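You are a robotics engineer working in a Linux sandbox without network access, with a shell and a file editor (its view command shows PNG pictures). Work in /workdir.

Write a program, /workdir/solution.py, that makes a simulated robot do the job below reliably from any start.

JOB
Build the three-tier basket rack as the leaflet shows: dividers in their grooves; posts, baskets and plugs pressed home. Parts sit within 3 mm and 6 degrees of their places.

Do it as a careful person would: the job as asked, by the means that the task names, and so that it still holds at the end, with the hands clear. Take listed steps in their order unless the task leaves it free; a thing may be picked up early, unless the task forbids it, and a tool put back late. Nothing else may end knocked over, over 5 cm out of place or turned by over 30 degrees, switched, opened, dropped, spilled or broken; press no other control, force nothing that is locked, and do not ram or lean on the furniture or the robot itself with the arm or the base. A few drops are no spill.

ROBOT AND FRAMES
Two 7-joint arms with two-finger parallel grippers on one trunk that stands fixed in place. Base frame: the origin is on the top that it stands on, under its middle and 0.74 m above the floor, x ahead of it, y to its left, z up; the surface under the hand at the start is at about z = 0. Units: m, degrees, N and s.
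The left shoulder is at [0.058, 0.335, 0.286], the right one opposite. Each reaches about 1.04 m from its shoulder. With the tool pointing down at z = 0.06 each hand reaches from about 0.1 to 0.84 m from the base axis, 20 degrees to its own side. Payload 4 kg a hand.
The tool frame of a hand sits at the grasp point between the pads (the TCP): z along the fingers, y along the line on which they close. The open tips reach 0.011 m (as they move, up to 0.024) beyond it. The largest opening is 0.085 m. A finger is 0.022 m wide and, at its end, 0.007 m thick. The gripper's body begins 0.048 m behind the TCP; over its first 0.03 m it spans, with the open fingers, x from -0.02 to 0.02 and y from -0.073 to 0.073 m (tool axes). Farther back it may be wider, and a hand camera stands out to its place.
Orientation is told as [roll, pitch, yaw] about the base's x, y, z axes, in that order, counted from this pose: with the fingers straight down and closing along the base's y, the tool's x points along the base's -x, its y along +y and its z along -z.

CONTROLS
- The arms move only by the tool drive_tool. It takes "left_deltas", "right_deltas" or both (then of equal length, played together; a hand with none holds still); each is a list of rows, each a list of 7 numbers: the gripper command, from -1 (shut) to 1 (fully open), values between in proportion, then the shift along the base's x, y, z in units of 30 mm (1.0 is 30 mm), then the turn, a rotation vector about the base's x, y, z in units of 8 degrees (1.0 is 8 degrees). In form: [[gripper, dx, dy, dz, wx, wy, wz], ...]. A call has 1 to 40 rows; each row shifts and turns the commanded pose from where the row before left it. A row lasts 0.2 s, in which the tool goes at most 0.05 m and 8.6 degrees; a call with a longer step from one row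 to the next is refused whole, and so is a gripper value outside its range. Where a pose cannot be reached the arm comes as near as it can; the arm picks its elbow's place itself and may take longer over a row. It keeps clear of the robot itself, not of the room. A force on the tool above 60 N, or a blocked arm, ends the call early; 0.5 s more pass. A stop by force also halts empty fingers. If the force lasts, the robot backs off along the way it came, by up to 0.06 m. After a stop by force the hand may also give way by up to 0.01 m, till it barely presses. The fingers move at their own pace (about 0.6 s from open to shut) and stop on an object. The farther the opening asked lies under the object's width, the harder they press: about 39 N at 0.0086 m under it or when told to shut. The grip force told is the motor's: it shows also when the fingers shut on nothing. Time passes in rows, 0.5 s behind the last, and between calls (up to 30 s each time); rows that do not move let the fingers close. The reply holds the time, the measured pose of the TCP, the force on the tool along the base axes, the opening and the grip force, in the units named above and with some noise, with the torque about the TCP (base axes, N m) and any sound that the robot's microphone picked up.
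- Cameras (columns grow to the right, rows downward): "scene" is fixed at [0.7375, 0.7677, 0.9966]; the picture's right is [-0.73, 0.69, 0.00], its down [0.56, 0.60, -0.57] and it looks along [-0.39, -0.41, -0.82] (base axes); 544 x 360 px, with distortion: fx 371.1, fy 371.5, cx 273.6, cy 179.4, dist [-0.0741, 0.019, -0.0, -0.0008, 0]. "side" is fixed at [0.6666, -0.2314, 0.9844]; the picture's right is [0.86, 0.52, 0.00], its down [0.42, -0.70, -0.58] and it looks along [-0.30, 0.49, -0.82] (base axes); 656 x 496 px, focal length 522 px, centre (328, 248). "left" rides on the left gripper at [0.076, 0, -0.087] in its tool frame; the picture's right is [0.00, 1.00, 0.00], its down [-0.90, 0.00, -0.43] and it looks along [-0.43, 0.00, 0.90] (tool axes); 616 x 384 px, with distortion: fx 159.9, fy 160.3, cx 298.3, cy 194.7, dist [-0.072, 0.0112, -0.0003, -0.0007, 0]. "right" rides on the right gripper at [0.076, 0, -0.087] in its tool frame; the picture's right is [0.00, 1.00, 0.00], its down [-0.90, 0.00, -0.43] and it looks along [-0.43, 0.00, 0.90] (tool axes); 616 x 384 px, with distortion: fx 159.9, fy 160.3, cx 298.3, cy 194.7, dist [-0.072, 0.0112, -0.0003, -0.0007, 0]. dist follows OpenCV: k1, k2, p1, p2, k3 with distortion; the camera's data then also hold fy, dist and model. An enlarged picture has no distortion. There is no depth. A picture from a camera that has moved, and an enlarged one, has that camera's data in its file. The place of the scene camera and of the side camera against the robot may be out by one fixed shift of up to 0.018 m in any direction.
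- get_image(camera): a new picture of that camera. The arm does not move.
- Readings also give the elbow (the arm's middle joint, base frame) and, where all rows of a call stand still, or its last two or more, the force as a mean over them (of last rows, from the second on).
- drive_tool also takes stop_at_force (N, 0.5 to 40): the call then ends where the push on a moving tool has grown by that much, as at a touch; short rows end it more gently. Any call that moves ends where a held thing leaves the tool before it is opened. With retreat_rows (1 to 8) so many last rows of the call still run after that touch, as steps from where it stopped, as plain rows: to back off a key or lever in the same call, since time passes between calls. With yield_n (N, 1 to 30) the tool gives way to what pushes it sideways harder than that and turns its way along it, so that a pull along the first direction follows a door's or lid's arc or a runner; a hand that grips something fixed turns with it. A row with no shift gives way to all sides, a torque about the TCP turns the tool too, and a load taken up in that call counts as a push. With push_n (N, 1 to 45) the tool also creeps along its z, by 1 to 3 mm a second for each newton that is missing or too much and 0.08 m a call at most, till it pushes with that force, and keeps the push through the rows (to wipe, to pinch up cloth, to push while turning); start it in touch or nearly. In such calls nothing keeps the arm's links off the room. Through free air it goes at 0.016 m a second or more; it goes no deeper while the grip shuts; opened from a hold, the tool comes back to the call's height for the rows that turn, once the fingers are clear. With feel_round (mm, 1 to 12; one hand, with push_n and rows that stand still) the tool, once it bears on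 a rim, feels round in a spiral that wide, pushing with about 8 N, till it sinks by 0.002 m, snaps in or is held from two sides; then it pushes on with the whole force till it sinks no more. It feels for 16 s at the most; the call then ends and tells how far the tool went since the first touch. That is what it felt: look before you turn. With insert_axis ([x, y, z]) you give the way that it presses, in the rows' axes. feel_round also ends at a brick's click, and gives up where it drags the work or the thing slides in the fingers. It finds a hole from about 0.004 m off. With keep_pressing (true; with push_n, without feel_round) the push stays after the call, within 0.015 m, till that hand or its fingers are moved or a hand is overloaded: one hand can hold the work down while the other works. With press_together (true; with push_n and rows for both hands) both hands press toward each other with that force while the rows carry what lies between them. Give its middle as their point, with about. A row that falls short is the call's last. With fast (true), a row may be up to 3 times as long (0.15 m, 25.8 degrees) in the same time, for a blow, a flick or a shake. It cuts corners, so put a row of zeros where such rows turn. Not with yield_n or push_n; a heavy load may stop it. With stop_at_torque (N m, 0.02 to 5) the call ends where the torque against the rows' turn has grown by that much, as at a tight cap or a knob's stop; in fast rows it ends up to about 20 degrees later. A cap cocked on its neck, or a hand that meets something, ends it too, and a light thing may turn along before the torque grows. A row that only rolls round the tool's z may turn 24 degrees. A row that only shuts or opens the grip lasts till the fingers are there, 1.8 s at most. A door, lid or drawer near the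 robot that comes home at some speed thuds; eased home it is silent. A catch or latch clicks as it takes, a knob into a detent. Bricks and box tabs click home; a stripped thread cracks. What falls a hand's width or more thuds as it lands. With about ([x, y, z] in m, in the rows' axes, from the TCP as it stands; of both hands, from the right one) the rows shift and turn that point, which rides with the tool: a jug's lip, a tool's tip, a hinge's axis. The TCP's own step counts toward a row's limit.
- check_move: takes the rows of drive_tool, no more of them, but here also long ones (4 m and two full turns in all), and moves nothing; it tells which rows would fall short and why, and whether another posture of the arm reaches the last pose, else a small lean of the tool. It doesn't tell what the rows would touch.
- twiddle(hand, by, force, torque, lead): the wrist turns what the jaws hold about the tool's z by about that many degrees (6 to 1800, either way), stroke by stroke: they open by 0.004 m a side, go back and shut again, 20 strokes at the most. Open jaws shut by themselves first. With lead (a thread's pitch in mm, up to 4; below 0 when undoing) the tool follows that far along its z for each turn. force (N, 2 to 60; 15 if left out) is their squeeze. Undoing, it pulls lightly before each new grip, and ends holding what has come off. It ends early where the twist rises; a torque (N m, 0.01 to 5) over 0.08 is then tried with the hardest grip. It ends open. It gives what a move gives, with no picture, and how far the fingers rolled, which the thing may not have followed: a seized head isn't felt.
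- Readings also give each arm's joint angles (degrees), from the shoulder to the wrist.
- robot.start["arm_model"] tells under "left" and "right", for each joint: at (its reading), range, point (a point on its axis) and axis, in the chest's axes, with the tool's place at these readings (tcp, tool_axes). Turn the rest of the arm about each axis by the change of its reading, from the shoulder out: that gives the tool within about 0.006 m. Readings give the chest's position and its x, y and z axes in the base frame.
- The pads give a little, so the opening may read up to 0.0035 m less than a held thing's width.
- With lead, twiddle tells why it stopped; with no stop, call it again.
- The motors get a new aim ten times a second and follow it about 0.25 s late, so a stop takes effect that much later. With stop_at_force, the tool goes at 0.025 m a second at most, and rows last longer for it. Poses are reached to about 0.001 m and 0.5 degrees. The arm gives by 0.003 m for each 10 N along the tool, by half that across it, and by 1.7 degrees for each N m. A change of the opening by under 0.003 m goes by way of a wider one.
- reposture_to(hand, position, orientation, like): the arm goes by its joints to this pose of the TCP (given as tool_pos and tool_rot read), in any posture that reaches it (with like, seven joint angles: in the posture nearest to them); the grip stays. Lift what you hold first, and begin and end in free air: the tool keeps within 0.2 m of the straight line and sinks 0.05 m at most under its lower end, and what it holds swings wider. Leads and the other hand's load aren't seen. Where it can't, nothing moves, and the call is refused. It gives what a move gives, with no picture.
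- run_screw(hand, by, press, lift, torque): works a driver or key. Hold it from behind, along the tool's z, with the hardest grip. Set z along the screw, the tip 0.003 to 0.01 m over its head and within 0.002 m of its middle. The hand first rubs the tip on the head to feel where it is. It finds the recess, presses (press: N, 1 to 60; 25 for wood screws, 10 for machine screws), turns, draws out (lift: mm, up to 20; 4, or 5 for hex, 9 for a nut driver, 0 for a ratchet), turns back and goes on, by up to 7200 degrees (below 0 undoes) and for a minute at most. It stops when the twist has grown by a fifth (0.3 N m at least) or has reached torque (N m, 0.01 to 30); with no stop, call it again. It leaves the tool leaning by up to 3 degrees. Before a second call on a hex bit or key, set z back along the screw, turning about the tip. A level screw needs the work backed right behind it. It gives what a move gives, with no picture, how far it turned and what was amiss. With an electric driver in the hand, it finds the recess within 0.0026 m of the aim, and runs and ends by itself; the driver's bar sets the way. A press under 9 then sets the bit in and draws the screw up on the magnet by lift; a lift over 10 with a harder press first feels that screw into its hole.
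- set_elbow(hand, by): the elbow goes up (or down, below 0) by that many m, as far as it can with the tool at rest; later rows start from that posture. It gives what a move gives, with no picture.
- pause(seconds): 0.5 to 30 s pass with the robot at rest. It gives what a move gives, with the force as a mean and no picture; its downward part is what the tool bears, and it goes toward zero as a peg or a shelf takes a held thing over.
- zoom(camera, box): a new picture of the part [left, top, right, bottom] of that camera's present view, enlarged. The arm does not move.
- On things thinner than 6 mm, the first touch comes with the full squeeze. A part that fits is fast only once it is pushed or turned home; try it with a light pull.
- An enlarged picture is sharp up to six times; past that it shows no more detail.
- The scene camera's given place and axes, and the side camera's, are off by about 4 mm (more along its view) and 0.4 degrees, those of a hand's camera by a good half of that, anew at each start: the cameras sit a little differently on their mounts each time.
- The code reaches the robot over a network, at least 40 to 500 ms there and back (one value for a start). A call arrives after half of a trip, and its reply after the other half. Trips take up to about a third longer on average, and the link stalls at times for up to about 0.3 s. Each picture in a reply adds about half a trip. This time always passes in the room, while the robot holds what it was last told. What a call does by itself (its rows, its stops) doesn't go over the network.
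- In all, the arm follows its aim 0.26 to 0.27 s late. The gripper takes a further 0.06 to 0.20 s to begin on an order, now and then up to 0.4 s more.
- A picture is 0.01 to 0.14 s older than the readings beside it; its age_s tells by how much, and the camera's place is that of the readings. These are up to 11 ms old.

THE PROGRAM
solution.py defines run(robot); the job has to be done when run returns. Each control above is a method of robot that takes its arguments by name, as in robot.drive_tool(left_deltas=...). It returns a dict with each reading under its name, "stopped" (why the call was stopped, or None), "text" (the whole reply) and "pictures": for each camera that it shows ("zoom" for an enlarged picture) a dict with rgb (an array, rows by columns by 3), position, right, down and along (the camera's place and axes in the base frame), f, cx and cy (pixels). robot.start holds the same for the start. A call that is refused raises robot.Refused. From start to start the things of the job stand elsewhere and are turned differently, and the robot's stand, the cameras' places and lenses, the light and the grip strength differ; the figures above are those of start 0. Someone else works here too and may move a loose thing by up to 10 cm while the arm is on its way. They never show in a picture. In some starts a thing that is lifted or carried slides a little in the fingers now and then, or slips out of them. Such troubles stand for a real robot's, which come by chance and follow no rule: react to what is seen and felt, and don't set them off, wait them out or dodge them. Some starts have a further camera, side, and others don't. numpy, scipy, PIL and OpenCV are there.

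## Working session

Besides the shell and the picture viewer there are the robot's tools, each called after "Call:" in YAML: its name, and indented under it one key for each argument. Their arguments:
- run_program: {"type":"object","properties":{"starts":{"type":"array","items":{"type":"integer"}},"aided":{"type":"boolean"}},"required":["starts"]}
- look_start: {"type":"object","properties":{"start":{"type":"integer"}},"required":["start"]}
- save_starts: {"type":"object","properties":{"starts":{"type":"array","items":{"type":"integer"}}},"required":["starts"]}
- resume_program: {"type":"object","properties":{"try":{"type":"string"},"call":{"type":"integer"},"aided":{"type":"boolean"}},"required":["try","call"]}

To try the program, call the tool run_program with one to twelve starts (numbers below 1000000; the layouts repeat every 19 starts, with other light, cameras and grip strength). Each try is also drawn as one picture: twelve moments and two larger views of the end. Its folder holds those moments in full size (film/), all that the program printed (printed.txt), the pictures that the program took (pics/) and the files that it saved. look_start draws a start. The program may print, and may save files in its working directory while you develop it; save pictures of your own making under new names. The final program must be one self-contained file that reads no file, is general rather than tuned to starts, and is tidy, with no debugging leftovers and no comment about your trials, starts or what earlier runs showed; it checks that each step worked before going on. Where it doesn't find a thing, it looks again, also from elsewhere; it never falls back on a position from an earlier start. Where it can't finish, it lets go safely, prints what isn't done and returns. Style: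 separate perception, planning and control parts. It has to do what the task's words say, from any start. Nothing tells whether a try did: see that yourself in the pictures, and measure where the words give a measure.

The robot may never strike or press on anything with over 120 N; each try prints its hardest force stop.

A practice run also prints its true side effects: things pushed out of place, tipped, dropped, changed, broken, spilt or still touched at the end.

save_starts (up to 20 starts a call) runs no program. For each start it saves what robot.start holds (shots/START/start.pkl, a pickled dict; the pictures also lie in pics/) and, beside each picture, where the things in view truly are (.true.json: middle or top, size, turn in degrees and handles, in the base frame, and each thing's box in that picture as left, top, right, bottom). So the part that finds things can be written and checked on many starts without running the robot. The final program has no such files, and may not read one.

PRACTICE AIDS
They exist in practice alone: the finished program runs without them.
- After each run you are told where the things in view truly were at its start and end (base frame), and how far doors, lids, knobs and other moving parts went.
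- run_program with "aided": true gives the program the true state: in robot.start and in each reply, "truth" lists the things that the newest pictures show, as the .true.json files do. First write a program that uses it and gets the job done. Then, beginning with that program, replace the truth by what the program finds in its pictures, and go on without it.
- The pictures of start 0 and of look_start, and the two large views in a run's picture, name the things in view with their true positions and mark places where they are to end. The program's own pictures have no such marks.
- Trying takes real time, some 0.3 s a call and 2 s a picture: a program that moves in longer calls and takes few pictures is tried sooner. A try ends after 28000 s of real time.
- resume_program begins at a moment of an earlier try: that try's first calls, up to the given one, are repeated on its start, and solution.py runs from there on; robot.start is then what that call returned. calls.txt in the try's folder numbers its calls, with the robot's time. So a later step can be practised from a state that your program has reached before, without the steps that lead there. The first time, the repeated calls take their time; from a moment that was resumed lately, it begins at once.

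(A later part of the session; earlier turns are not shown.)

Call:
run_program:
  starts: [74,75,76,77,78,79,80,81,82,83,84,85]
  aided: true

```text
start 74: the program ran to its end; ended at 2023 s after 864 calls; force stops 0; side effects: none; picture: runs/030_start74/film.png
truly, at the start (base frame, m): grey divider middle [0.385, 0.55, 0.037], turned 90.0 degrees; grey divider middle [0.385, 0.595, 0.037], turned 90.0 degrees; grey divider middle [0.385, 0.64, 0.037], turned 90.0 degrees; grey divider middle [0.385, 0.685, 0.037], turned 90.0 degrees; pink basket middle [0.214, -0.048, 0.036], turned -109.0 degrees; yellow basket middle [0.218, 0.605, 0.036], turned 90.0 degrees; short post middle [0.415, -0.105, 0.067], turned 90.0 degrees; short post middle [0.415, -0.059, 0.067], turned 90.0 degrees; short post middle [0.415, -0.013, 0.067], turned 90.0 degrees; short post middle [0.415, 0.033, 0.067], turned 90.0 degrees; short post middle [0.35, -0.105, 0.067], turned 90.0 degrees; short post middle [0.35, -0.059, 0.067], turned 90.0 degrees; short post middle [0.35, -0.013, 0.067], turned 90.0 degrees; short post middle [0.35, 0.033, 0.067], turned 90.0 degrees; domed plug middle [0.424, 0.388, 0.024], turned -171.0 degrees; domed plug middle [0.487, 0.163, 0.012], turned 151.0 degrees
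truly, at the end (base frame, m): grey divider middle [0.22, 0.259, 0.052], turned 90.0 degrees; grey divider middle [0.22, 0.339, 0.052], turned 90.0 degrees; grey divider middle [0.22, 0.299, 0.157], turned -90.0 degrees; grey divider middle [0.22, 0.298, 0.262], turned 89.0 degrees; pink basket middle [0.219, 0.299, 0.153], turned -90.0 degrees; yellow basket middle [0.219, 0.299, 0.258], turned 89.0 degrees; short post middle [0.153, 0.409, 0.218], turned 169.0 degrees; short post middle [0.285, 0.408, 0.218], turned -109.0 degrees; short post middle [0.152, 0.189, 0.218], turned 90.0 degrees; short post middle [0.284, 0.188, 0.218], turned -14.0 degrees; short post middle [0.153, 0.409, 0.113], turned 21.0 degrees; short post middle [0.153, 0.189, 0.113], turned 96.0 degrees; short post middle [0.285, 0.409, 0.113], turned -166.0 degrees; short post middle [0.285, 0.189, 0.113], turned 119.0 degrees; domed plug middle [0.444, 0.367, 0.024], turned 117.0 degrees; domed plug middle [0.487, 0.163, 0.012], turned 151.0 degrees
post on the blue basket: the post slipped from the fingers
post on the blue basket: the post is not in its place
post on the blue basket: the post slipped from the fingers
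pink basket on the blue basket: the pink basket slipped from the fingers
divider on the pink basket: the divider slipped from the fingers
post on the pink basket: the post slipped from the fingers
post on the pink basket: the post slipped from the fingers
post on the pink basket: the post slipped from the fingers
post on the pink basket: the post slipped from the fingers
post on the pink basket: the post is not in its place
yellow basket on the pink basket: the yellow basket slipped from the fingers
yellow basket on the pink basket: the yellow basket did not go in
yellow basket on the pink basket: the yellow basket did not go in
yellow basket on the pink basket: the yellow basket was put down
divider on the yellow basket: the divider slipped from the fingers
Stopped: time cap.

start 75: the program ran to its end; ended at 1153 s after 439 calls; force stops 0; side effects: none; picture: runs/030_start75/film.png
truly, at the start (base frame, m): grey divider middle [0.385, 0.55, 0.037], turned 90.0 degrees; grey divider middle [0.385, 0.595, 0.037], turned 90.0 degrees; grey divider middle [0.385, 0.64, 0.037], turned 90.0 degrees; grey divider middle [0.385, 0.685, 0.037], turned 90.0 degrees; pink basket middle [0.2, 0.021, 0.036], turned -108.0 degrees; yellow basket middle [0.218, 0.605, 0.036], turned 90.0 degrees; short post middle [0.415, -0.105, 0.067], turned 90.0 degrees; short post middle [0.415, -0.059, 0.067], turned 90.0 degrees; short post middle [0.415, -0.013, 0.067], turned 90.0 degrees; short post middle [0.415, 0.033, 0.067], turned 90.0 degrees; short post middle [0.35, -0.105, 0.067], turned 90.0 degrees; short post middle [0.35, -0.059, 0.067], turned 90.0 degrees; short post middle [0.35, -0.013, 0.067], turned 90.0 degrees; short post middle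 [0.35, 0.033, 0.067], turned 90.0 degrees; domed plug middle [0.34, 0.382, 0.024], turned -50.0 degrees; domed plug middle [0.485, 0.18, 0.012], turned -21.0 degrees
truly, at the end (base frame, m): grey divider middle [0.218, 0.259, 0.052], turned 90.0 degrees; grey divider middle [0.217, 0.34, 0.052], turned 90.0 degrees; grey divider middle [0.385, 0.64, 0.037], turned 90.0 degrees; grey divider middle [0.385, 0.685, 0.037], turned 90.0 degrees; pink basket middle [0.227, 0.234, 0.143], turned -99.0 degrees; yellow basket middle [0.218, 0.605, 0.036], turned 90.0 degrees; short post middle [0.415, -0.105, 0.067], turned 90.0 degrees; short post middle [0.415, -0.059, 0.067], turned 90.0 degrees; short post middle [0.415, -0.013, 0.067], turned 90.0 degrees; short post middle [0.415, 0.033, 0.067], turned 90.0 degrees; short post middle [0.151, 0.409, 0.113], turned 0.0 degrees; short post middle [0.151, 0.189, 0.113], turned 97.0 degrees; short post middle [0.283, 0.409, 0.113], turned -165.0 degrees; short post middle [0.283, 0.189, 0.113], turned 120.0 degrees; domed plug middle [0.34, 0.382, 0.024], turned -50.0 degrees; domed plug middle [0.485, 0.18, 0.012], turned -21.0 degrees
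divider on the blue basket: the divider did not go in
post on the blue basket: the post slipped from the fingers
post on the blue basket: the post slipped from the fingers
pink basket on the blue basket: the pink basket slipped from the fingers
Stopped: a pink basket is not to be seen.

start 76: the program ran to its end; ended at 2321 s after 736 calls; force stops 0; side effects: desk divider on the floor; picture: runs/030_start76/film.png
truly, at the start (base frame, m): grey divider middle [0.385, 0.55, 0.037], turned 90.0 degrees; grey divider middle [0.385, 0.595, 0.037], turned 90.0 degrees; grey divider middle [0.385, 0.64, 0.037], turned 90.0 degrees; grey divider middle [0.385, 0.685, 0.037], turned 90.0 degrees; pink basket middle [0.192, -0.032, 0.036], turned 68.0 degrees; yellow basket middle [0.218, 0.605, 0.036], turned 90.0 degrees; short post middle [0.415, -0.105, 0.067], turned 90.0 degrees; short post middle [0.415, -0.059, 0.067], turned 90.0 degrees; short post middle [0.415, -0.013, 0.067], turned 90.0 degrees; short post middle [0.415, 0.033, 0.067], turned 90.0 degrees; short post middle [0.35, -0.105, 0.067], turned 90.0 degrees; short post middle [0.35, -0.059, 0.067], turned 90.0 degrees; short post middle [0.35, -0.013, 0.067], turned 90.0 degrees; short post middle [0.35, 0.033, 0.067], turned 90.0 degrees; domed plug middle [0.343, 0.125, 0.024], turned -44.0 degrees; domed plug middle [0.484, 0.213, 0.012], turned 135.0 degrees
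truly, at the end (base frame, m): grey divider middle [0.22, 0.259, 0.052], turned 90.0 degrees; grey divider middle [0.22, 0.339, 0.052], turned 90.0 degrees; grey divider middle [0.218, 0.299, 0.157], turned 90.0 degrees; grey divider middle [0.623, 0.494, -0.739], turned 117.0 degrees; pink basket middle [0.218, 0.299, 0.153], turned 90.0 degrees; yellow basket middle [0.218, 0.299, 0.258], turned 90.0 degrees; short post middle [0.153, 0.409, 0.218], turned -127.0 degrees; short post middle [0.285, 0.408, 0.218], turned 109.0 degrees; short post middle [0.152, 0.189, 0.218], turned 90.0 degrees; short post middle [0.284, 0.188, 0.218], turned 78.0 degrees; short post middle [0.153, 0.409, 0.113], turned 89.0 degrees; short post middle [0.152, 0.189, 0.113], turned 134.0 degrees; short post middle [0.285, 0.409, 0.113], turned 178.0 degrees; short post middle [0.284, 0.189, 0.113], turned 118.0 degrees; domed plug middle [0.343, 0.125, 0.024], turned -44.0 degrees; domed plug middle [0.484, 0.213, 0.012], turned 135.0 degrees
pink basket on the blue basket: the pink basket slipped from the fingers
pink basket on the blue basket: a part under it is no longer home
divider on the pink basket: the divider slipped from the fingers
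divider on the pink basket: the divider was missed: the fingers shut at 21 mm
post on the pink basket: the post slipped from the fingers
post on the pink basket: the post slipped from the fingers
post on the pink basket: the post slipped from the fingers
post on the pink basket: the post slipped from the fingers
yellow basket on the pink basket: the yellow basket slipped from the fingers
yellow basket on the pink basket: the yellow basket did not go in
yellow basket on the pink basket: the yellow basket did not go in
yellow basket on the pink basket: the yellow basket was put down
divider on the yellow basket: the divider slipped from the fingers
Stopped: time cap.

start 77: the program ran to its end; ended at 2058 s after 788 calls; force stops 0; side effects: none; picture: runs/030_start77/film.png
truly, at the start (base frame, m): grey divider middle [0.385, 0.55, 0.037], turned 90.0 degrees; grey divider middle [0.385, 0.595, 0.037], turned 90.0 degrees; grey divider middle [0.385, 0.64, 0.037], turned 90.0 degrees; grey divider middle [0.385, 0.685, 0.037], turned 90.0 degrees; pink basket middle [0.14, 0.013, 0.036], turned -89.0 degrees; yellow basket middle [0.219, 0.633, 0.036], turned -89.0 degrees; short post middle [0.415, -0.105, 0.067], turned 90.0 degrees; short post middle [0.415, -0.059, 0.067], turned 90.0 degrees; short post middle [0.415, -0.013, 0.067], turned 90.0 degrees; short post middle [0.415, 0.033, 0.067], turned 90.0 degrees; short post middle [0.35, -0.105, 0.067], turned 90.0 degrees; short post middle [0.35, -0.059, 0.067], turned 90.0 degrees; short post middle [0.35, -0.013, 0.067], turned 90.0 degrees; short post middle [0.35, 0.033, 0.067], turned 90.0 degrees; domed plug middle [0.35, -0.189, 0.012], turned 175.0 degrees; domed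 plug middle [0.417, 0.482, 0.024], turned -130.0 degrees
truly, at the end (base frame, m): grey divider middle [0.219, 0.258, 0.052], turned 90.0 degrees; grey divider middle [0.22, 0.339, 0.052], turned 90.0 degrees; grey divider middle [0.218, 0.299, 0.157], turned 90.0 degrees; grey divider middle [0.217, 0.298, 0.262], turned 90.0 degrees; pink basket middle [0.218, 0.299, 0.153], turned -90.0 degrees; yellow basket middle [0.218, 0.299, 0.258], turned 90.0 degrees; short post middle [0.153, 0.409, 0.218], turned 149.0 degrees; short post middle [0.285, 0.408, 0.218], turned 104.0 degrees; short post middle [0.152, 0.189, 0.218], turned 150.0 degrees; short post middle [0.284, 0.188, 0.218], turned 117.0 degrees; short post middle [0.152, 0.409, 0.113], turned 104.0 degrees; short post middle [0.152, 0.189, 0.113], turned 134.0 degrees; short post middle [0.284, 0.408, 0.113], turned -166.0 degrees; short post middle [0.284, 0.189, 0.113], turned 118.0 degrees; domed plug middle [0.152, 0.189, 0.283], turned 117.0 degrees; domed plug middle [0.285, 0.408, 0.283], turned -57.0 degrees
divider on the blue basket: the divider is not in its place
post on the blue basket: the post did not go in
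post on the pink basket: the post did not go in
post on the pink basket: the post is not in its place
yellow basket on the pink basket: the yellow basket slipped from the fingers
divider on the yellow basket: the divider is not where it was seen
plug on the yellow basket: the plug slipped from the fingers
plug on the yellow basket: the plug slipped from the fingers
plug on the yellow basket: the plug was missed: the fingers shut at 14 mm
plug on the yellow basket: the plug slipped from the fingers
plug on the yellow basket: the plug slipped from the fingers
The rack is built.

start 78: the program ran to its end; ended at 2017 s after 735 calls; force stops 0; side effects: none; picture: runs/030_start78/film.png
truly, at the start (base frame, m): grey divider middle [0.385, 0.55, 0.037], turned 90.0 degrees; grey divider middle [0.385, 0.595, 0.037], turned 90.0 degrees; grey divider middle [0.385, 0.64, 0.037], turned 90.0 degrees; grey divider middle [0.385, 0.685, 0.037], turned 90.0 degrees; pink basket middle [0.181, -0.038, 0.036], turned -108.0 degrees; yellow basket middle [0.218, 0.605, 0.036], turned 90.0 degrees; short post middle [0.415, -0.105, 0.067], turned 90.0 degrees; short post middle [0.415, -0.059, 0.067], turned 90.0 degrees; short post middle [0.415, -0.013, 0.067], turned 90.0 degrees; short post middle [0.415, 0.033, 0.067], turned 90.0 degrees; short post middle [0.35, -0.105, 0.067], turned 90.0 degrees; short post middle [0.35, -0.059, 0.067], turned 90.0 degrees; short post middle [0.35, -0.013, 0.067], turned 90.0 degrees; short post middle [0.35, 0.033, 0.067], turned 90.0 degrees; domed plug middle [0.323, 0.308, 0.024], turned 180.0 degrees; domed plug middle [0.251, 0.13, 0.024], turned 95.0 degrees
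truly, at the end (base frame, m): grey divider middle [0.211, 0.28, 0.055], turned 97.0 degrees; grey divider middle [0.32, 0.149, 0.013], turned -106.0 degrees; grey divider middle [0.385, 0.64, 0.037], turned 90.0 degrees; grey divider middle [0.385, 0.685, 0.037], turned 90.0 degrees; pink basket middle [0.181, -0.039, 0.036], turned -108.0 degrees; yellow basket middle [0.218, 0.605, 0.036], turned 90.0 degrees; short post middle [0.415, -0.105, 0.067], turned 90.0 degrees; short post middle [0.415, -0.059, 0.067], turned 90.0 degrees; short post middle [0.415, -0.013, 0.067], turned 90.0 degrees; short post middle [0.415, 0.033, 0.067], turned 90.0 degrees; short post middle [0.314, 0.442, 0.02], turned -10.0 degrees; short post middle [0.275, 0.35, 0.022], turned -3.0 degrees; short post middle [0.156, 0.203, 0.119], turned 113.0 degrees; short post middle [0.287, 0.219, 0.113], turned 84.0 degrees; domed plug middle [0.34, 0.3, 0.024], turned -158.0 degrees; domed plug middle [0.248, 0.13, 0.024], turned 95.0 degrees
post on the blue basket: the post slipped from the fingers
post on the blue basket: the post slipped from the fingers
post on the blue basket: the post slipped from the fingers
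post on the blue basket: the post is held by its other end
post on the blue basket: the post was missed: the fingers met something
post on the blue basket: the post was put down
post on the blue basket: the post is not in its place
post on the blue basket: the post did not go in
post on the blue basket: the post is not in its place
post on the blue basket: the post was drawn into the open
post on the blue basket: the post slipped from the fingers
post on the blue basket: the post was missed: the fingers met something
Stopped: time cap.

start 79: the program ran to its end; ended at 2154 s after 795 calls; force stops 0; side effects: none; picture: runs/030_start79/film.png
truly, at the start (base frame, m): grey divider middle [0.385, 0.55, 0.037], turned 90.0 degrees; grey divider middle [0.385, 0.595, 0.037], turned 90.0 degrees; grey divider middle [0.385, 0.64, 0.037], turned 90.0 degrees; grey divider middle [0.385, 0.685, 0.037], turned 90.0 degrees; pink basket middle [0.218, -0.005, 0.036], turned 90.0 degrees; yellow basket middle [0.218, 0.605, 0.036], turned 90.0 degrees; short post middle [0.415, -0.105, 0.067], turned 90.0 degrees; short post middle [0.415, -0.059, 0.067], turned 90.0 degrees; short post middle [0.415, -0.013, 0.067], turned 90.0 degrees; short post middle [0.415, 0.033, 0.067], turned 90.0 degrees; short post middle [0.35, -0.105, 0.067], turned 90.0 degrees; short post middle [0.35, -0.059, 0.067], turned 90.0 degrees; short post middle [0.35, -0.013, 0.067], turned 90.0 degrees; short post middle [0.35, 0.033, 0.067], turned 90.0 degrees; domed plug middle [0.411, 0.44, 0.024], turned -37.0 degrees; domed plug middle [0.459, 0.082, 0.024], turned 163.0 degrees
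truly, at the end (base frame, m): grey divider middle [0.218, 0.261, 0.052], turned 90.0 degrees; grey divider middle [0.219, 0.341, 0.052], turned 90.0 degrees; grey divider middle [0.219, 0.301, 0.157], turned 90.0 degrees; grey divider middle [0.385, 0.685, 0.037], turned 90.0 degrees; pink basket middle [0.219, 0.301, 0.153], turned -90.0 degrees; yellow basket middle [0.218, 0.605, 0.036], turned 90.0 degrees; short post middle [0.155, 0.116, 0.02], turned 172.0 degrees; short post middle [0.285, 0.191, 0.218], turned 77.0 degrees; short post middle [0.153, 0.411, 0.113], turned 175.0 degrees; short post middle [0.214, 0.363, 0.035], turned -102.0 degrees; short post middle [0.285, 0.411, 0.113], turned 131.0 degrees; short post middle [0.153, 0.191, 0.113], turned 55.0 degrees; short post middle [0.22, 0.39, 0.035], turned -89.0 degrees; short post middle [0.285, 0.191, 0.113], turned 94.0 degrees; domed plug middle [0.411, 0.44, 0.024], turned -37.0 degrees; domed plug middle [0.459, 0.082, 0.024], turned 163.0 degrees
post on the blue basket: the post slipped from the fingers
post on the blue basket: the post slipped from the fingers
post on the blue basket: the post slipped from the fingers
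post on the blue basket: the post slipped from the fingers
post on the blue basket: the post slipped from the fingers
post on the blue basket: reposture_to was refused: it found no way there; nothing moved
post on the blue basket: the post slipped from the fingers
pink basket on the blue basket: the pink basket slipped from the fingers
pink basket on the blue basket: a part under it is no longer home
pink basket on the blue basket: the pink basket did not go in
divider on the pink basket: the divider slipped from the fingers
post on the pink basket: the post slipped from the fingers
post on the pink basket: the post slipped from the fingers
Stopped: time cap.

start 80: the program ran to its end; ended at 1825 s after 766 calls; force stops 0; side effects: none; picture: runs/030_start80/film.png
truly, at the start (base frame, m): grey divider middle [0.385, 0.55, 0.037], turned 90.0 degrees; grey divider middle [0.385, 0.595, 0.037], turned 90.0 degrees; grey divider middle [0.385, 0.64, 0.037], turned 90.0 degrees; grey divider middle [0.385, 0.685, 0.037], turned 90.0 degrees; pink basket middle [0.218, -0.12, 0.036], turned 107.0 degrees; yellow basket middle [0.218, 0.605, 0.036], turned 90.0 degrees; short post middle [0.415, -0.105, 0.067], turned 90.0 degrees; short post middle [0.415, -0.059, 0.067], turned 90.0 degrees; short post middle [0.415, -0.013, 0.067], turned 90.0 degrees; short post middle [0.415, 0.033, 0.067], turned 90.0 degrees; short post middle [0.35, -0.105, 0.067], turned 90.0 degrees; short post middle [0.35, -0.059, 0.067], turned 90.0 degrees; short post middle [0.35, -0.013, 0.067], turned 90.0 degrees; short post middle [0.35, 0.033, 0.067], turned 90.0 degrees; domed plug middle [0.349, 0.227, 0.024], turned 164.0 degrees; domed plug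 middle [0.397, 0.314, 0.024], turned -44.0 degrees
truly, at the end (base frame, m): grey divider middle [0.216, 0.261, 0.052], turned 90.0 degrees; grey divider middle [0.217, 0.341, 0.052], turned 90.0 degrees; grey divider middle [0.217, 0.3, 0.157], turned 90.0 degrees; grey divider middle [0.216, 0.3, 0.262], turned -90.0 degrees; pink basket middle [0.217, 0.301, 0.153], turned 90.0 degrees; yellow basket middle [0.217, 0.301, 0.258], turned 90.0 degrees; short post middle [0.152, 0.411, 0.218], turned 146.0 degrees; short post middle [0.284, 0.41, 0.218], turned 114.0 degrees; short post middle [0.151, 0.191, 0.218], turned 133.0 degrees; short post middle [0.283, 0.19, 0.218], turned 131.0 degrees; short post middle [0.152, 0.411, 0.113], turned 105.0 degrees; short post middle [0.151, 0.191, 0.113], turned 134.0 degrees; short post middle [0.284, 0.41, 0.113], turned -165.0 degrees; short post middle [0.283, 0.19, 0.113], turned 119.0 degrees; domed plug middle [0.283, 0.19, 0.283], turned 166.0 degrees; domed plug middle [0.152, 0.411, 0.283], turned -71.0 degrees
post on the pink basket: the post slipped from the fingers
post on the pink basket: the post slipped from the fingers
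yellow basket on the pink basket: the yellow basket slipped from the fingers
yellow basket on the pink basket: the yellow basket did not go in
yellow basket on the pink basket: the yellow basket did not go in
yellow basket on the pink basket: the yellow basket was put down
yellow basket on the pink basket: the yellow basket was missed: the fingers met something
yellow basket on the pink basket: the yellow basket did not go in
divider on the yellow basket: the divider slipped from the fingers
divider on the yellow basket: the divider was moved into the open
plug on the yellow basket: the plug slipped from the fingers
plug on the yellow basket: the plug slipped from the fingers
plug on the yellow basket: the plug slipped from the fingers
plug on the yellow basket: the plug is not where it was seen
The rack is built.

start 81: the program ran to its end; ended at 1523 s after 584 calls; force stops 0; side effects: none; picture: runs/030_start81/film.png
truly, at the start (base frame, m): grey divider middle [0.385, 0.55, 0.037], turned 90.0 degrees; grey divider middle [0.385, 0.595, 0.037], turned 90.0 degrees; grey divider middle [0.385, 0.64, 0.037], turned 90.0 degrees; grey divider middle [0.385, 0.685, 0.037], turned 90.0 degrees; pink basket middle [0.218, -0.005, 0.036], turned 90.0 degrees; yellow basket middle [0.218, 0.605, 0.036], turned 90.0 degrees; short post middle [0.415, -0.105, 0.067], turned 90.0 degrees; short post middle [0.415, -0.059, 0.067], turned 90.0 degrees; short post middle [0.415, -0.013, 0.067], turned 90.0 degrees; short post middle [0.415, 0.033, 0.067], turned 90.0 degrees; short post middle [0.35, -0.105, 0.067], turned 90.0 degrees; short post middle [0.35, -0.059, 0.067], turned 90.0 degrees; short post middle [0.35, -0.013, 0.067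], turned 90.0 degrees; short post middle [0.35, 0.033, 0.067], turned 90.0 degrees; domed plug middle [0.489, -0.167, 0.012], turned -53.0 degrees; domed plug middle [0.406, 0.322, 0.024], turned 110.0 degrees
truly, at the end (base frame, m): grey divider middle [0.219, 0.26, 0.052], turned 90.0 degrees; grey divider middle [0.219, 0.339, 0.052], turned -90.0 degrees; grey divider middle [0.385, 0.64, 0.037], turned 90.0 degrees; grey divider middle [0.385, 0.685, 0.037], turned 90.0 degrees; pink basket middle [0.225, 0.234, 0.137], turned 89.0 degrees; yellow basket middle [0.218, 0.605, 0.036], turned 90.0 degrees; short post middle [0.415, -0.105, 0.067], turned 90.0 degrees; short post middle [0.415, -0.059, 0.067], turned 90.0 degrees; short post middle [0.415, -0.013, 0.067], turned 90.0 degrees; short post middle [0.153, 0.411, 0.113], turned -124.0 degrees; short post middle [0.153, 0.19, 0.113], turned 0.0 degrees; short post middle [0.197, 0.174, 0.02], turned 106.0 degrees; short post middle [0.285, 0.41, 0.113], turned -111.0 degrees; short post middle [0.286, 0.19, 0.113], turned 88.0 degrees; domed plug middle [0.489, -0.167, 0.012], turned -53.0 degrees; domed plug middle [0.406, 0.322, 0.024], turned 110.0 degrees
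divider on the blue basket: the divider slipped from the fingers
divider on the blue basket: the divider slipped from the fingers
post on the blue basket: the post slipped from the fingers
post on the blue basket: the post slipped from the fingers
post on the blue basket: the post did not go in
post on the blue basket: the post slipped from the fingers
post on the blue basket: the post slipped from the fingers
post on the blue basket: the post slipped from the fingers
pink basket on the blue basket: the pink basket slipped from the fingers
Stopped: a pink basket is not to be seen.

start 82: the program ran to its end; ended at 1347 s after 453 calls; force stops 0; side effects: none; picture: runs/030_start82/film.png
truly, at the start (base frame, m): grey divider middle [0.385, 0.55, 0.037], turned 90.0 degrees; grey divider middle [0.385, 0.595, 0.037], turned 90.0 degrees; grey divider middle [0.385, 0.64, 0.037], turned 90.0 degrees; grey divider middle [0.385, 0.685, 0.037], turned 90.0 degrees; pink basket middle [0.208, -0.026, 0.036], turned 76.0 degrees; yellow basket middle [0.218, 0.605, 0.036], turned 90.0 degrees; short post middle [0.415, -0.105, 0.067], turned 90.0 degrees; short post middle [0.415, -0.059, 0.067], turned 90.0 degrees; short post middle [0.415, -0.013, 0.067], turned 90.0 degrees; short post middle [0.415, 0.033, 0.067], turned 90.0 degrees; short post middle [0.35, -0.105, 0.067], turned 90.0 degrees; short post middle [0.35, -0.059, 0.067], turned 90.0 degrees; short post middle [0.35, -0.013, 0.067], turned 90.0 degrees; short post middle [0.35, 0.033, 0.067], turned 90.0 degrees; domed plug middle [0.455, -0.071, 0.024], turned 46.0 degrees; domed plug middle [0.483, 0.229, 0.012], turned -153.0 degrees
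truly, at the end (base frame, m): grey divider middle [0.217, 0.259, 0.052], turned 90.0 degrees; grey divider middle [0.298, -0.182, 0.001], turned 94.0 degrees; grey divider middle [0.385, 0.64, 0.037], turned 90.0 degrees; grey divider middle [0.385, 0.685, 0.037], turned 90.0 degrees; pink basket middle [0.207, -0.026, 0.036], turned 75.0 degrees; yellow basket middle [0.218, 0.605, 0.036], turned 90.0 degrees; short post middle [0.38, -0.06, 0.02], turned 9.0 degrees; short post middle [0.415, -0.059, 0.067], turned 90.0 degrees; short post middle [0.415, -0.013, 0.067], turned 90.0 degrees; short post middle [0.415, 0.033, 0.067], turned 90.0 degrees; short post middle [0.35, -0.105, 0.067], turned 101.0 degrees; short post middle [0.35, -0.059, 0.067], turned 90.0 degrees; short post middle [0.35, -0.013, 0.067], turned 89.0 degrees; short post middle [0.35, 0.033, 0.067], turned 90.0 degrees; domed plug middle [0.455, -0.071, 0.024], turned 46.0 degrees; domed plug middle [0.483, 0.229, 0.012], turned -153.0 degrees
divider on the blue basket: the divider slipped from the fingers
divider on the blue basket: the divider slipped from the fingers
divider on the blue basket: the divider slipped from the fingers
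divider on the blue basket: the divider slipped from the fingers
divider on the blue basket: the divider was missed: the fingers shut at 0 mm
divider on the blue basket: the divider was missed: the fingers shut at 0 mm
divider on the blue basket: the divider was missed: the fingers shut at 0 mm
divider on the blue basket: the divider was missed: the fingers shut at 0 mm
divider on the blue basket: the divider was missed: the fingers shut at 0 mm
divider on the blue basket: the divider was missed: the fingers shut at 0 mm
divider on the blue basket: the divider was missed: the fingers shut at 0 mm
divider on the blue basket: the divider was missed: the fingers shut at 0 mm
divider on the blue basket: the divider was missed: the fingers shut at 0 mm
divider on the blue basket: the divider was missed: the fingers shut at 0 mm
divider on the blue basket: the divider was missed: the fingers shut at 0 mm
Stopped: a step keeps failing.

start 83: the program ran to its end; ended at 1830 s after 730 calls; force stops 0; side effects: desk cap on the floor; desk cap on the floor; picture: runs/030_start83/film.png
truly, at the start (base frame, m): grey divider middle [0.385, 0.55, 0.037], turned 90.0 degrees; grey divider middle [0.385, 0.595, 0.037], turned 90.0 degrees; grey divider middle [0.385, 0.64, 0.037], turned 90.0 degrees; grey divider middle [0.385, 0.685, 0.037], turned 90.0 degrees; pink basket middle [0.218, -0.005, 0.036], turned 90.0 degrees; yellow basket middle [0.218, 0.605, 0.036], turned 90.0 degrees; short post middle [0.415, -0.105, 0.067], turned 90.0 degrees; short post middle [0.415, -0.059, 0.067], turned 90.0 degrees; short post middle [0.415, -0.013, 0.067], turned 90.0 degrees; short post middle [0.415, 0.033, 0.067], turned 90.0 degrees; short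 post middle [0.35, -0.105, 0.067], turned 90.0 degrees; short post middle [0.35, -0.059, 0.067], turned 90.0 degrees; short post middle [0.35, -0.013, 0.067], turned 90.0 degrees; short post middle [0.35, 0.033, 0.067], turned 90.0 degrees; domed plug middle [0.171, 0.147, 0.024], turned 69.0 degrees; domed plug middle [0.488, -0.151, 0.012], turned -72.0 degrees
truly, at the end (base frame, m): grey divider middle [0.22, 0.261, 0.052], turned 90.0 degrees; grey divider middle [0.221, 0.341, 0.052], turned 90.0 degrees; grey divider middle [0.22, 0.301, 0.157], turned 90.0 degrees; grey divider middle [0.22, 0.301, 0.262], turned 90.0 degrees; pink basket middle [0.219, 0.301, 0.153], turned 90.0 degrees; yellow basket middle [0.219, 0.301, 0.258], turned 90.0 degrees; short post middle [0.154, 0.411, 0.218], turned 150.0 degrees; short post middle [0.286, 0.41, 0.218], turned 105.0 degrees; short post middle [0.153, 0.191, 0.218], turned 134.0 degrees; short post middle [0.285, 0.19, 0.218], turned 134.0 degrees; short post middle [0.153, 0.411, 0.113], turned 108.0 degrees; short post middle [0.153, 0.191, 0.113], turned 135.0 degrees; short post middle [0.285, 0.411, 0.113], turned 180.0 degrees; short post middle [0.285, 0.191, 0.113], turned 120.0 degrees; domed plug middle [0.285, 0.19, 0.283], turned 60.0 degrees; domed plug middle [0.193, 0.185, 0.022], turned -4.0 degrees
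post on the blue basket: the post did not go in
plug on the yellow basket: the plug is not where it was seen
plug on the yellow basket: the plug slipped from the fingers
plug on the yellow basket: the plug slipped from the fingers
plug on the yellow basket: the plug slipped from the fingers
plug on the yellow basket: the plug cannot be taken where it is thought to be
plug on the yellow basket: the plug cannot be taken where it is thought to be
plug on the yellow basket: the plug cannot be taken where it is thought to be
plug on the yellow basket: the plug cannot be taken where it is thought to be
plug on the yellow basket: the plug cannot be taken where it is thought to be
plug on the yellow basket: the plug cannot be taken where it is thought to be
plug on the yellow basket: the plug cannot be taken where it is thought to be
plug on the yellow basket: the plug cannot be taken where it is thought to be
plug on the yellow basket: the plug cannot be taken where it is thought to be
plug on the yellow basket: the plug cannot be taken where it is thought to be
plug on the yellow basket: the plug cannot be taken where it is thought to be
Stopped: a step keeps failing.

start 84: the program ran to its end; ended at 2216 s after 932 calls; force stops 1, the hardest at 62 N; side effects: none; picture: runs/030_start84/film.png
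truly, at the start (base frame, m): grey divider middle [0.385, 0.55, 0.037], turned 90.0 degrees; grey divider middle [0.385, 0.595, 0.037], turned 90.0 degrees; grey divider middle [0.385, 0.64, 0.037], turned 90.0 degrees; grey divider middle [0.385, 0.685, 0.037], turned 90.0 degrees; pink basket middle [0.194, -0.067, 0.036], turned 1.0 degrees; yellow basket middle [0.218, 0.605, 0.036], turned 90.0 degrees; short post middle [0.415, -0.105, 0.067], turned 90.0 degrees; short post middle [0.415, -0.059, 0.067], turned 90.0 degrees; short post middle [0.415, -0.013, 0.067], turned 90.0 degrees; short post middle [0.415, 0.033, 0.067], turned 90.0 degrees; short post middle [0.35, -0.105, 0.067], turned 90.0 degrees; short post middle [0.35, -0.059, 0.067], turned 90.0 degrees; short post middle [0.35, -0.013, 0.067], turned 90.0 degrees; short post middle [0.35, 0.033, 0.067], turned 90.0 degrees; domed plug middle [0.443, 0.281, 0.024], turned 179.0 degrees; domed plug middle [0.426, 0.125, 0.024], turned -149.0 degrees
truly, at the end (base frame, m): grey divider middle [0.204, 0.18, 0.052], turned 95.0 degrees; grey divider middle [0.199, 0.261, 0.052], turned 95.0 degrees; grey divider middle [0.201, 0.221, 0.157], turned 94.0 degrees; grey divider middle [0.385, 0.685, 0.037], turned 90.0 degrees; pink basket middle [0.201, 0.221, 0.153], turned 94.0 degrees; yellow basket middle [0.218, 0.605, 0.036], turned 90.0 degrees; short post middle [0.19, 0.167, 0.14], turned -133.0 degrees; short post middle [0.211, 0.188, 0.14], turned 64.0 degrees; short post middle [0.26, 0.337, 0.218], turned 78.0 degrees; short post middle [0.279, 0.116, 0.221], turned 143.0 degrees; short post middle [0.126, 0.325, 0.113], turned 95.0 degrees; short post middle [0.144, 0.106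, 0.113], turned 139.0 degrees; short post middle [0.258, 0.336, 0.113], turned -161.0 degrees; short post middle [0.275, 0.116, 0.113], turned 124.0 degrees; domed plug middle [0.443, 0.281, 0.024], turned 179.0 degrees; domed plug middle [0.426, 0.125, 0.024], turned -149.0 degrees
post on the pink basket: the post slipped from the fingers
post on the pink basket: the post did not go in
post on the pink basket: the post did not go in
post on the pink basket: the post is not in its place
post on the pink basket: the post was missed: the fingers met something
post on the pink basket: the post was missed: the fingers shut at 0 mm
post on the pink basket: the post was drawn into the open
post on the pink basket: the post did not go in
post on the pink basket: the post did not go in
post on the pink basket: the post is not in its place
post on the pink basket: the post was drawn into the open
post on the pink basket: the right arm was stopped: stopped (right hand): the force on the tool passed its limit at 62 N (the readings are from after the stop); the commanded pose is now the measured one
Stopped: time cap.

start 85: the program ran to its end; ended at 2425 s after 925 calls; force stops 0; side effects: desk post on the floor; picture: runs/030_start85/film.png
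truly, at the start (base frame, m): grey divider middle [0.385, 0.55, 0.037], turned 90.0 degrees; grey divider middle [0.385, 0.595, 0.037], turned 90.0 degrees; grey divider middle [0.385, 0.64, 0.037], turned 90.0 degrees; grey divider middle [0.385, 0.685, 0.037], turned 90.0 degrees; pink basket middle [0.229, -0.046, 0.036], turned 95.0 degrees; yellow basket middle [0.218, 0.605, 0.036], turned 90.0 degrees; short post middle [0.415, -0.105, 0.067], turned 90.0 degrees; short post middle [0.415, -0.059, 0.067], turned 90.0 degrees; short post middle [0.415, -0.013, 0.067], turned 90.0 degrees; short post middle [0.415, 0.033, 0.067], turned 90.0 degrees; short post middle [0.35, -0.105, 0.067], turned 90.0 degrees; short post middle [0.35, -0.059, 0.067], turned 90.0 degrees; short post middle [0.35, -0.013, 0.067], turned 90.0 degrees; short post middle [0.35, 0.033, 0.067], turned 90.0 degrees; domed plug middle [0.49, 0.437, 0.012], turned -103.0 degrees; domed plug middle [0.368, 0.35, 0.024], turned -33.0 degrees
truly, at the end (base frame, m): grey divider middle [0.22, 0.259, 0.052], turned 90.0 degrees; grey divider middle [0.218, 0.339, 0.052], turned 90.0 degrees; grey divider middle [0.219, 0.299, 0.157], turned 90.0 degrees; grey divider middle [0.395, 0.685, 0.037], turned 90.0 degrees; pink basket middle [0.219, 0.299, 0.153], turned 90.0 degrees; yellow basket middle [0.296, 0.546, 0.036], turned 100.0 degrees; short post middle [0.285, 0.409, 0.218], turned 99.0 degrees; short post middle [0.152, 0.189, 0.218], turned 139.0 degrees; short post middle [0.285, 0.189, 0.218], turned 17.0 degrees; short post middle [0.689, 0.084, -0.732], turned 20.0 degrees; short post middle [0.153, 0.409, 0.113], turned 90.0 degrees; short post middle [0.153, 0.189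, 0.113], turned 134.0 degrees; short post middle [0.285, 0.409, 0.113], turned -165.0 degrees; short post middle [0.285, 0.189, 0.113], turned 119.0 degrees; domed plug middle [0.49, 0.437, 0.012], turned -103.0 degrees; domed plug middle [0.368, 0.35, 0.024], turned -33.0 degrees
pink basket on the blue basket: the pink basket slipped from the fingers
divider on the pink basket: the divider slipped from the fingers
post on the pink basket: the post is not where it was seen
post on the pink basket: the post slipped from the fingers
post on the pink basket: the post slipped from the fingers
post on the pink basket: the post slipped from the fingers
post on the pink basket: the post was drawn into the open
Stopped: time cap.
```

```bash
cd /workdir; grep -n "PRINT\|@DROP\|@find\|TRUE short post.*tilt [1-9]\|@entered\|use=[pm]" runs/030_start84/log.txt | awk -F: '$1>330' | cut -c1-140 | head -70
```

```text
350:  @entered basket True at [ 0.7 -0.   1.1]
387:  @entered divider True at [ 0.4  0.5 -0.2]
417:  @entered post True at [ 1.2 -0.5 -0.5]
425:      TRUE short post [0.285, 0.189, 0.218] yaw 135.0 tilt 1
437:PRINT post on the pink basket: the post slipped from the fingers
442:      TRUE short post [0.255, 0.042, 0.02] yaw 88.0 tilt 90
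452:  @find post [203.1  43.3  21.1] [180.   90.   -2.5] (6.4s)
453:  @choose_grasp ===== post [0.2031 0.0433 0.0211] right hold 0.00 use=pass open=0.031 cost 2.53 (1.4s)
466:      TRUE short post [0.383, -0.044, 0.277] yaw 2.0 tilt 64
506:  @entered post True at [ 0.8  0.6 -0. ]
524:      TRUE short post [0.153, 0.191, 0.29] yaw 165.0 tilt 1
532:  @entered post False at [0.9 0.1 5.1]
535:PRINT post on the pink basket: the post did not go in
543:      TRUE short post [0.287, 0.41, 0.213] yaw 74.0 tilt 15
544:      TRUE short post [0.289, 0.195, 0.262] yaw 135.0 tilt 15
545:      TRUE short post [0.141, 0.39, 0.131] yaw 91.0 tilt 16
546:      TRUE short post [0.143, 0.175, 0.18] yaw 135.0 tilt 16
547:      TRUE short post [0.271, 0.387, 0.111] yaw -167.0 tilt 16
548:      TRUE short post [0.273, 0.172, 0.16] yaw 120.0 tilt 15
564:  @entered post False at [-8.1 -4.9  7.2]
571:  @entered post False at [-3.8 -5.   9.3]
578:  @entered post False at [-8.5 -2.8  9.4]
585:  @entered post False at [-7.2 -2.5  5.5]
590:  @entered post False at [-3.3 -5.   7.2]
597:  @entered post False at [-7.   0.1  7.3]
602:  @entered post False at [-0.6 -5.   7.7]
605:PRINT post on the pink basket: the post did not go in
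613:      TRUE short post [0.143, 0.192, 0.291] yaw -158.0 tilt 23
614:      TRUE short post [0.281, 0.39, 0.218] yaw 65.0 tilt 3
615:      TRUE short post [0.248, 0.173, 0.218] yaw 126.0 tilt 3
616:      TRUE short post [0.146, 0.411, 0.119] yaw 82.0 tilt 3
617:      TRUE short post [0.113, 0.193, 0.119] yaw 126.0 tilt 3
618:      TRUE short post [0.276, 0.391, 0.113] yaw -174.0 tilt 3
619:      TRUE short post [0.243, 0.174, 0.113] yaw 111.0 tilt 3
633:  @entered post True at [-1.   0.9 -1.5]
643:      TRUE short post [0.165, 0.203, 0.137] yaw 70.0 tilt 87
644:      TRUE short post [0.268, 0.377, 0.232] yaw 62.0 tilt 5
645:      TRUE short post [0.225, 0.162, 0.218] yaw 123.0 tilt 5
646:      TRUE short post [0.147, 0.409, 0.118] yaw 79.0 tilt 5
647:      TRUE short post [0.104, 0.193, 0.104] yaw 123.0 tilt 5
648:      TRUE short post [0.276, 0.382, 0.127] yaw -177.0 tilt 5
649:      TRUE short post [0.233, 0.167, 0.113] yaw 108.0 tilt 5
659:PRINT post on the pink basket: the post is not in its place
704:  @find post [214.6 184.2 140.6] [  0.   86.9 -19.5] (14.9s)
710:PRINT post on the pink basket: the post was missed: the fingers met something
718:      TRUE short post [0.174, 0.206, 0.141] yaw 71.0 tilt 90
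719:      TRUE short post [0.283, 0.382, 0.224] yaw 62.0 tilt 2
720:      TRUE short post [0.241, 0.167, 0.218] yaw 124.0 tilt 2
721:      TRUE short post [0.154, 0.411, 0.119] yaw 80.0 tilt 2
722:      TRUE short post [0.112, 0.195, 0.113] yaw 123.0 tilt 2
723:      TRUE short post [0.284, 0.385, 0.119] yaw -176.0 tilt 2
724:      TRUE short post [0.241, 0.169, 0.113] yaw 108.0 tilt 2
734:  @find post [112.6  62.6  14.8] [ 0.  90.  90.1] (4.7s)
735:  @choose_grasp ===== post [0.1126 0.0626 0.0148] left hold 0.62 use=pass open=0.031 cost 7.88 (4.2s)
746:PRINT post on the pink basket: the post was missed: the fingers shut at 0 mm
886:  @find post [113.2 806.8  10.3] [-180.    89.   -89.7] (66.0s)
892:PRINT post on the pink basket: the post was drawn into the open
902:  @find post [ 49.7 679.9  32.8] [-180.    89.8   90. ] (5.0s)
927:  @entered post False at [ 0.6 -0.4 11.4]
930:PRINT post on the pink basket: the post did not go in
946:  @entered post False at [ 0.8 -0.8  9.5]
951:  @entered post False at [ 3.5 -0.4  9.4]
956:  @entered post False at [-3.  -1.1  9.4]
961:  @entered post False at [1.7 2.6 9.2]
966:  @entered post False at [-1.2 -3.4  9.5]
971:  @entered post False at [-2.   2.1  9.3]
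976:  @entered post False at [ 1.5 -2.6  9.5]
979:PRINT post on the pink basket: the post did not go in
983:      TRUE short post [0.153, 0.187, 0.291] yaw 29.0 tilt 1
997:  @entered post False at [-0.9 -0.9  7. ]
```

```bash
cd /workdir && sed -n '522,542p;923,930p' runs/030_start84/log.txt | sed 's/STOP:stopped.*/STOP/; s/  */ /g' | cut -c1-230; grep -h -A2 "@entered post False" runs/030_*/log.txt runs/029_*/log.txt runs/022_*/log.txt | grep -v "^--" | paste - - - | sed 's/STOP:stopped[^#]*/STOP/g; s/  */ /g; s/ T\[[^]]*\]//g; s/-> \[[^]]*\] \[[^]]*\]//g; s/#[0-9]* t=[0-9.]* . //g; s/drive g=-1.00//g; s/@entered post False at//' | cut -c1-150 | awk '{print}' | grep -v repos | head -30
```

```text
#303 t=686.1 r repos err=[-0.1 0.9 -0.1] dq=0.5 -> [0.154, 0.1908, 0.3204] [0.3, -9.8, 164.7] F[-0.2, 0.2, 0.2] T[0.04, 0.01, 0.02] w=0.0168 
#304 zoom right measure_load
 TRUE short post [0.153, 0.191, 0.29] yaw 165.0 tilt 1
 @best post 0.59 [153.3 190.9 341.6] [ 0.3 0.1 164.7] d=[ 0.5 0.2 -0.5] [ 0. -0.1 -0. ] foot=[-0.9 -0.1 -0.5] (0.1s)
#305 zoom right bring
 @sight_basket pink 83 [219.2 298.7 177.1] [ 0.1 -0.1 -90.1] d=[ 1.1 -1.2 -0.1] [-0. -0. 0.] (0.1s)
 @bring seat [152.8 188.9 270.1] [ 0. 0.1 164.9] (0.3s)
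#306 t=687.7 r repos err=[-0. 0. -0.3] dq=0.5 -> [0.1529, 0.1889, 0.2671] [0.2, -9.9, 164.6] F[-0.6, 0.0, -1.2] T[-0.02, 0.01, 0.01] w=0.0168 
#307 t=689.1 r drive g=-1.00 d=[ 0. 0. -27.] stop=4 -> [0.1528, 0.1879, 0.2596] [0.3, -9.8, 164.6] F[0.3, -0.1, 0.6] T[-0.02, 0.02, 0.01] w=0.0168 STOP
#308 t=690.8 r drive g=-1.00 d=[0. 0. 0.] push=14 -> [0.1538, 0.189, 0.2535] [-0.1, -9.9, 164.7] F[-0.5, 0.9, 5.6] T[0.05, 0.0, -0.01] w=0.0168 
 @entered post False at [0.9 0.1 5.1]
#309 t=692.2 r drive g=-1.00 d=[ 0. 0. 13.9] stop=8 -> [0.1534, 0.1896, 0.2614] [-0.6, -9.7, 164.7] F[1.9, 2.5, -3.0] T[0.22, -0.1, 0.01] w=0.0168 
#310 t=694.0 r drive g=-1.00 d=[ 0. 0. 53.] -> [0.1534, 0.1878, 0.3166] [0.0, -9.9, 164.7] F[-0.9, 0.1, -0.9] T[-0.05, 0.04, -0.02] w=0.0168 
PRINT post on the pink basket: the post did not go in
#311 t=694.9 r repos err=[-0.5 0.1 -0.1] dq=0.9 -> [0.1524, 0.189, 0.3203] [0.0, -9.9, 164.7] F[0.5, -0.3, -1.3] T[-0.05, 0.03, 0.0] w=0.0168 
#312 zoom right measure_load
 TRUE grey divider [0.2, 0.229, 0.095] yaw 91.0 tilt 16
 TRUE grey divider [0.199, 0.307, 0.077] yaw 91.0 tilt 16
 TRUE grey divider [0.215, 0.291, 0.187] yaw 91.0 tilt 17
 TRUE pink basket [0.213, 0.29, 0.184] yaw 91.0 tilt 15
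 TRUE short post [0.151, 0.189, 0.29] yaw 165.0 tilt 0
 @bring seat [152.8 188.9 270.1] [ -0.1 0.1 119.9] (0.3s)
#581 t=1352.8 l repos err=[ 0.2 -0.1 -0.2] dq=0.6 -> [0.1533, 0.1884, 0.2679] [-0.2, -10.0, 119.9] F[-0.8, 0.8, -0.4] T[-0.01, -0.03, -0.02] w=0.0166 
#582 t=1354.1 l drive g=-1.00 d=[ 0. 0. -27.] stop=4 -> [0.154, 0.1891, 0.2608] [-0.1, -10.0, 119.9] F[-0.8, -1.2, 1.9] T[-0.01, 0.02, 0.0] w=0.0166 STOP
#583 t=1355.9 l drive g=-1.00 d=[0. 0. 0.] push=14 -> [0.1537, 0.1882, 0.2604] [-0.2, -10.0, 119.9] F[-0.6, 0.8, 13.3] T[0.06, 0.06, 0.0] w=0.0166 
 @entered post False at [ 0.6 -0.4 11.4]
#584 t=1356.9 l drive g=-1.00 d=[0. 0. 7.7] stop=8 -> [0.1529, 0.1888, 0.2637] [-0.2, -10.0, 119.9] F[-0.1, 0.9, -1.2] T[-0.03, -0.01, 0.02] w=0.0166 
#585 t=1358.7 l drive g=-1.00 d=[ 0. 0. 53.] -> [0.1529, 0.1886, 0.3171] [-0.2, -9.9, 119.9] F[-0.1, 0.3, 0.1] T[-0.04, 0.01, 0.0] w=0.0166 
PRINT post on the pink basket: the post did not go in
  [ 2.7 -0.4 9.7]	 d=[0. 0. 9.3] stop=8  F[0.1, 0.2, -0.1] w=0.0167 STOPdrive g=-0.27 d=[0. 0. 0.]  F[-0.4, -0.4, 0.3] w=0.0315 
  [ 0.4 -0.2 10.6]	 d=[0. 0. 8.4] stop=8  F[-0.1, -0.2, -0.2] w=0.0166 	 d=[ 0. 0. 53.]  F[-0.5, 0.8, -0.9] w=0.0166 
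  [ 0.8 -0.7 9.9]	 d=[0. 0. 9.1] stop=8  F[-0.3, -0.1, 0.7] w=0.0167 	 d=[ 0. 0. 53.]  F[-0.7, 0.2, -0.5] w=0.0167 
  [-2.5 -0.5 9.9]	 d=[0. 0. 9.1] stop=8  F[0.6, 0.3, 1.1] w=0.0167 STOPdrive g=-0.27 d=[0. 0. 0.]  F[-0.5, -0.6, 0.7] w=0.0311 
  [-0. 0.8 16.4]	 d=[0. 0. 2.8] stop=8  F[0.7, -0.4, 2.5] w=0.0167 STOPdrive g=-0.27 d=[0. 0. 0.]  F[0.5, 0.6, -0.2] w=0.031 
  [ 1.4 -3.2 -8.2]	 d=[ 0. 0. 27.2] stop=8  F[-0.1, 0.1, -0.5] w=0.0162 	 d=[ 0. 0. 53.]  F[0.6, -0.4, -0.3] w=0.0162 
  [ 0.6 0.8 12.3]	 d=[0. 0. 6.7] stop=8  F[0.2, 1.0, -0.5] w=0.0166 	 d=[ 0. 0. 53.]  F[0.6, 1.3, -0.3] w=0.0166 
  [-0.2 0.4 20.2]	 d=[ 0. 0. -1.2] stop=8  F[0.1, -0.2, 17.2] w=0.0166 	 d=[ 0. 0. 53.]  F[0.7, -0.5, 0.0] w=0.0166 
  [0.9 0.1 5.1]	 d=[ 0. 0. 13.9] stop=8  F[1.9, 2.5, -3.0] w=0.0168 	 d=[ 0. 0. 53.]  F[-0.9, 0.1, -0.9] w=0.0168 
  [-0.6 -5. 7.7]	 d=[ 0. 0. 11.3] stop=8  F[-2.9, -3.2, 1.8] w=0.0163 	 d=[ 0. 0. 53.]  F[0.4, -0.5, 0.9] w=0.0163 
  [ 0.6 -0.4 11.4]	 d=[0. 0. 7.7] stop=8  F[-0.1, 0.9, -1.2] w=0.0166 	 d=[ 0. 0. 53.]  F[-0.1, 0.3, 0.1] w=0.0166 
  [ 1.5 -2.6 9.5]	 d=[0. 0. 9.5] stop=8  F[0.4, 0.7, 0.4] w=0.0166 	 d=[ 0. 0. 53.]  F[0.5, 0.2, -1.2] w=0.0166 
  [ 1.5 -0.4 10.9]	 d=[0. 0. 8.1] stop=8  F[0.0, -0.6, 0.3] w=0.0164 	 d=[ 0. 0. 53.]  F[0.6, 0.6, 0.5] w=0.0164 
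  [ 2. -2.9 12.9]	 d=[0. 0. 6.2] stop=8  F[0.4, 0.3, -0.1] w=0.0166 	 d=[ 0. 0. 53.]  F[0.2, -0.4, 0.3] w=0.0166 
  [ 0.2 -0.2 10.4]	 d=[0. 0. 8.6] stop=8  F[0.8, -0.5, 0.0] w=0.0163 	 d=[ 0. 0. 53.]  F[-0.2, -0.3, -0.8] w=0.0163 
  [ 1.8 -1.2 10. ]	 d=[0. 0. 9.] stop=8  F[0.2, -0.2, -0.1] w=0.0163 	 d=[ 0. 0. 53.]  F[-0.7, -0.6, 1.2] w=0.0163 
  [ 2.1 -2.5 5.8]	 d=[ 0. 0. 13.2] stop=8  F[-0.6, -0.2, 0.0] w=0.0165 	 d=[ 0. 0. 53.]  F[0.3, -0.1, -0.9] w=0.0165 
  [ 1.1 0.1 11.1]	 d=[0. 0. 7.9] stop=8  F[-0.4, 0.5, -0.2] w=0.0167 	 d=[ 0. 0. 53.]  F[-0.9, 0.0, -0.4] w=0.0167 
  [ 1.2 -3.2 9.5]	 d=[0. 0. 9.6] stop=8  F[-0.5, 0.3, 2.8] w=0.0165 	 d=[ 0. 0. 53.]  F[-0.7, -0.2, -1.0] w=0.0165 
  [ 0.8 0.3 10.6]	 d=[0. 0. 8.4] stop=8  F[-0.6, 1.0, -0.6] w=0.0163 	 d=[ 0. 0. 53.]  F[0.4, 0.1, -0.7] w=0.0163 
  [ 0.5 -0. 10.7]	 d=[0. 0. 8.3] stop=8  F[0.9, -0.7, -0.1] w=0.0162 	 d=[ 0. 0. 53.]  F[0.2, 0.6, 0.1] w=0.0162 
  [ 1.7 -1.1 11. ]	 d=[0. 0. 8.] stop=8  F[-0.5, 1.2, 0.8] w=0.0163 	 d=[ 0. 0. 53.]  F[0.8, 0.0, 0.0] w=0.0163 
```

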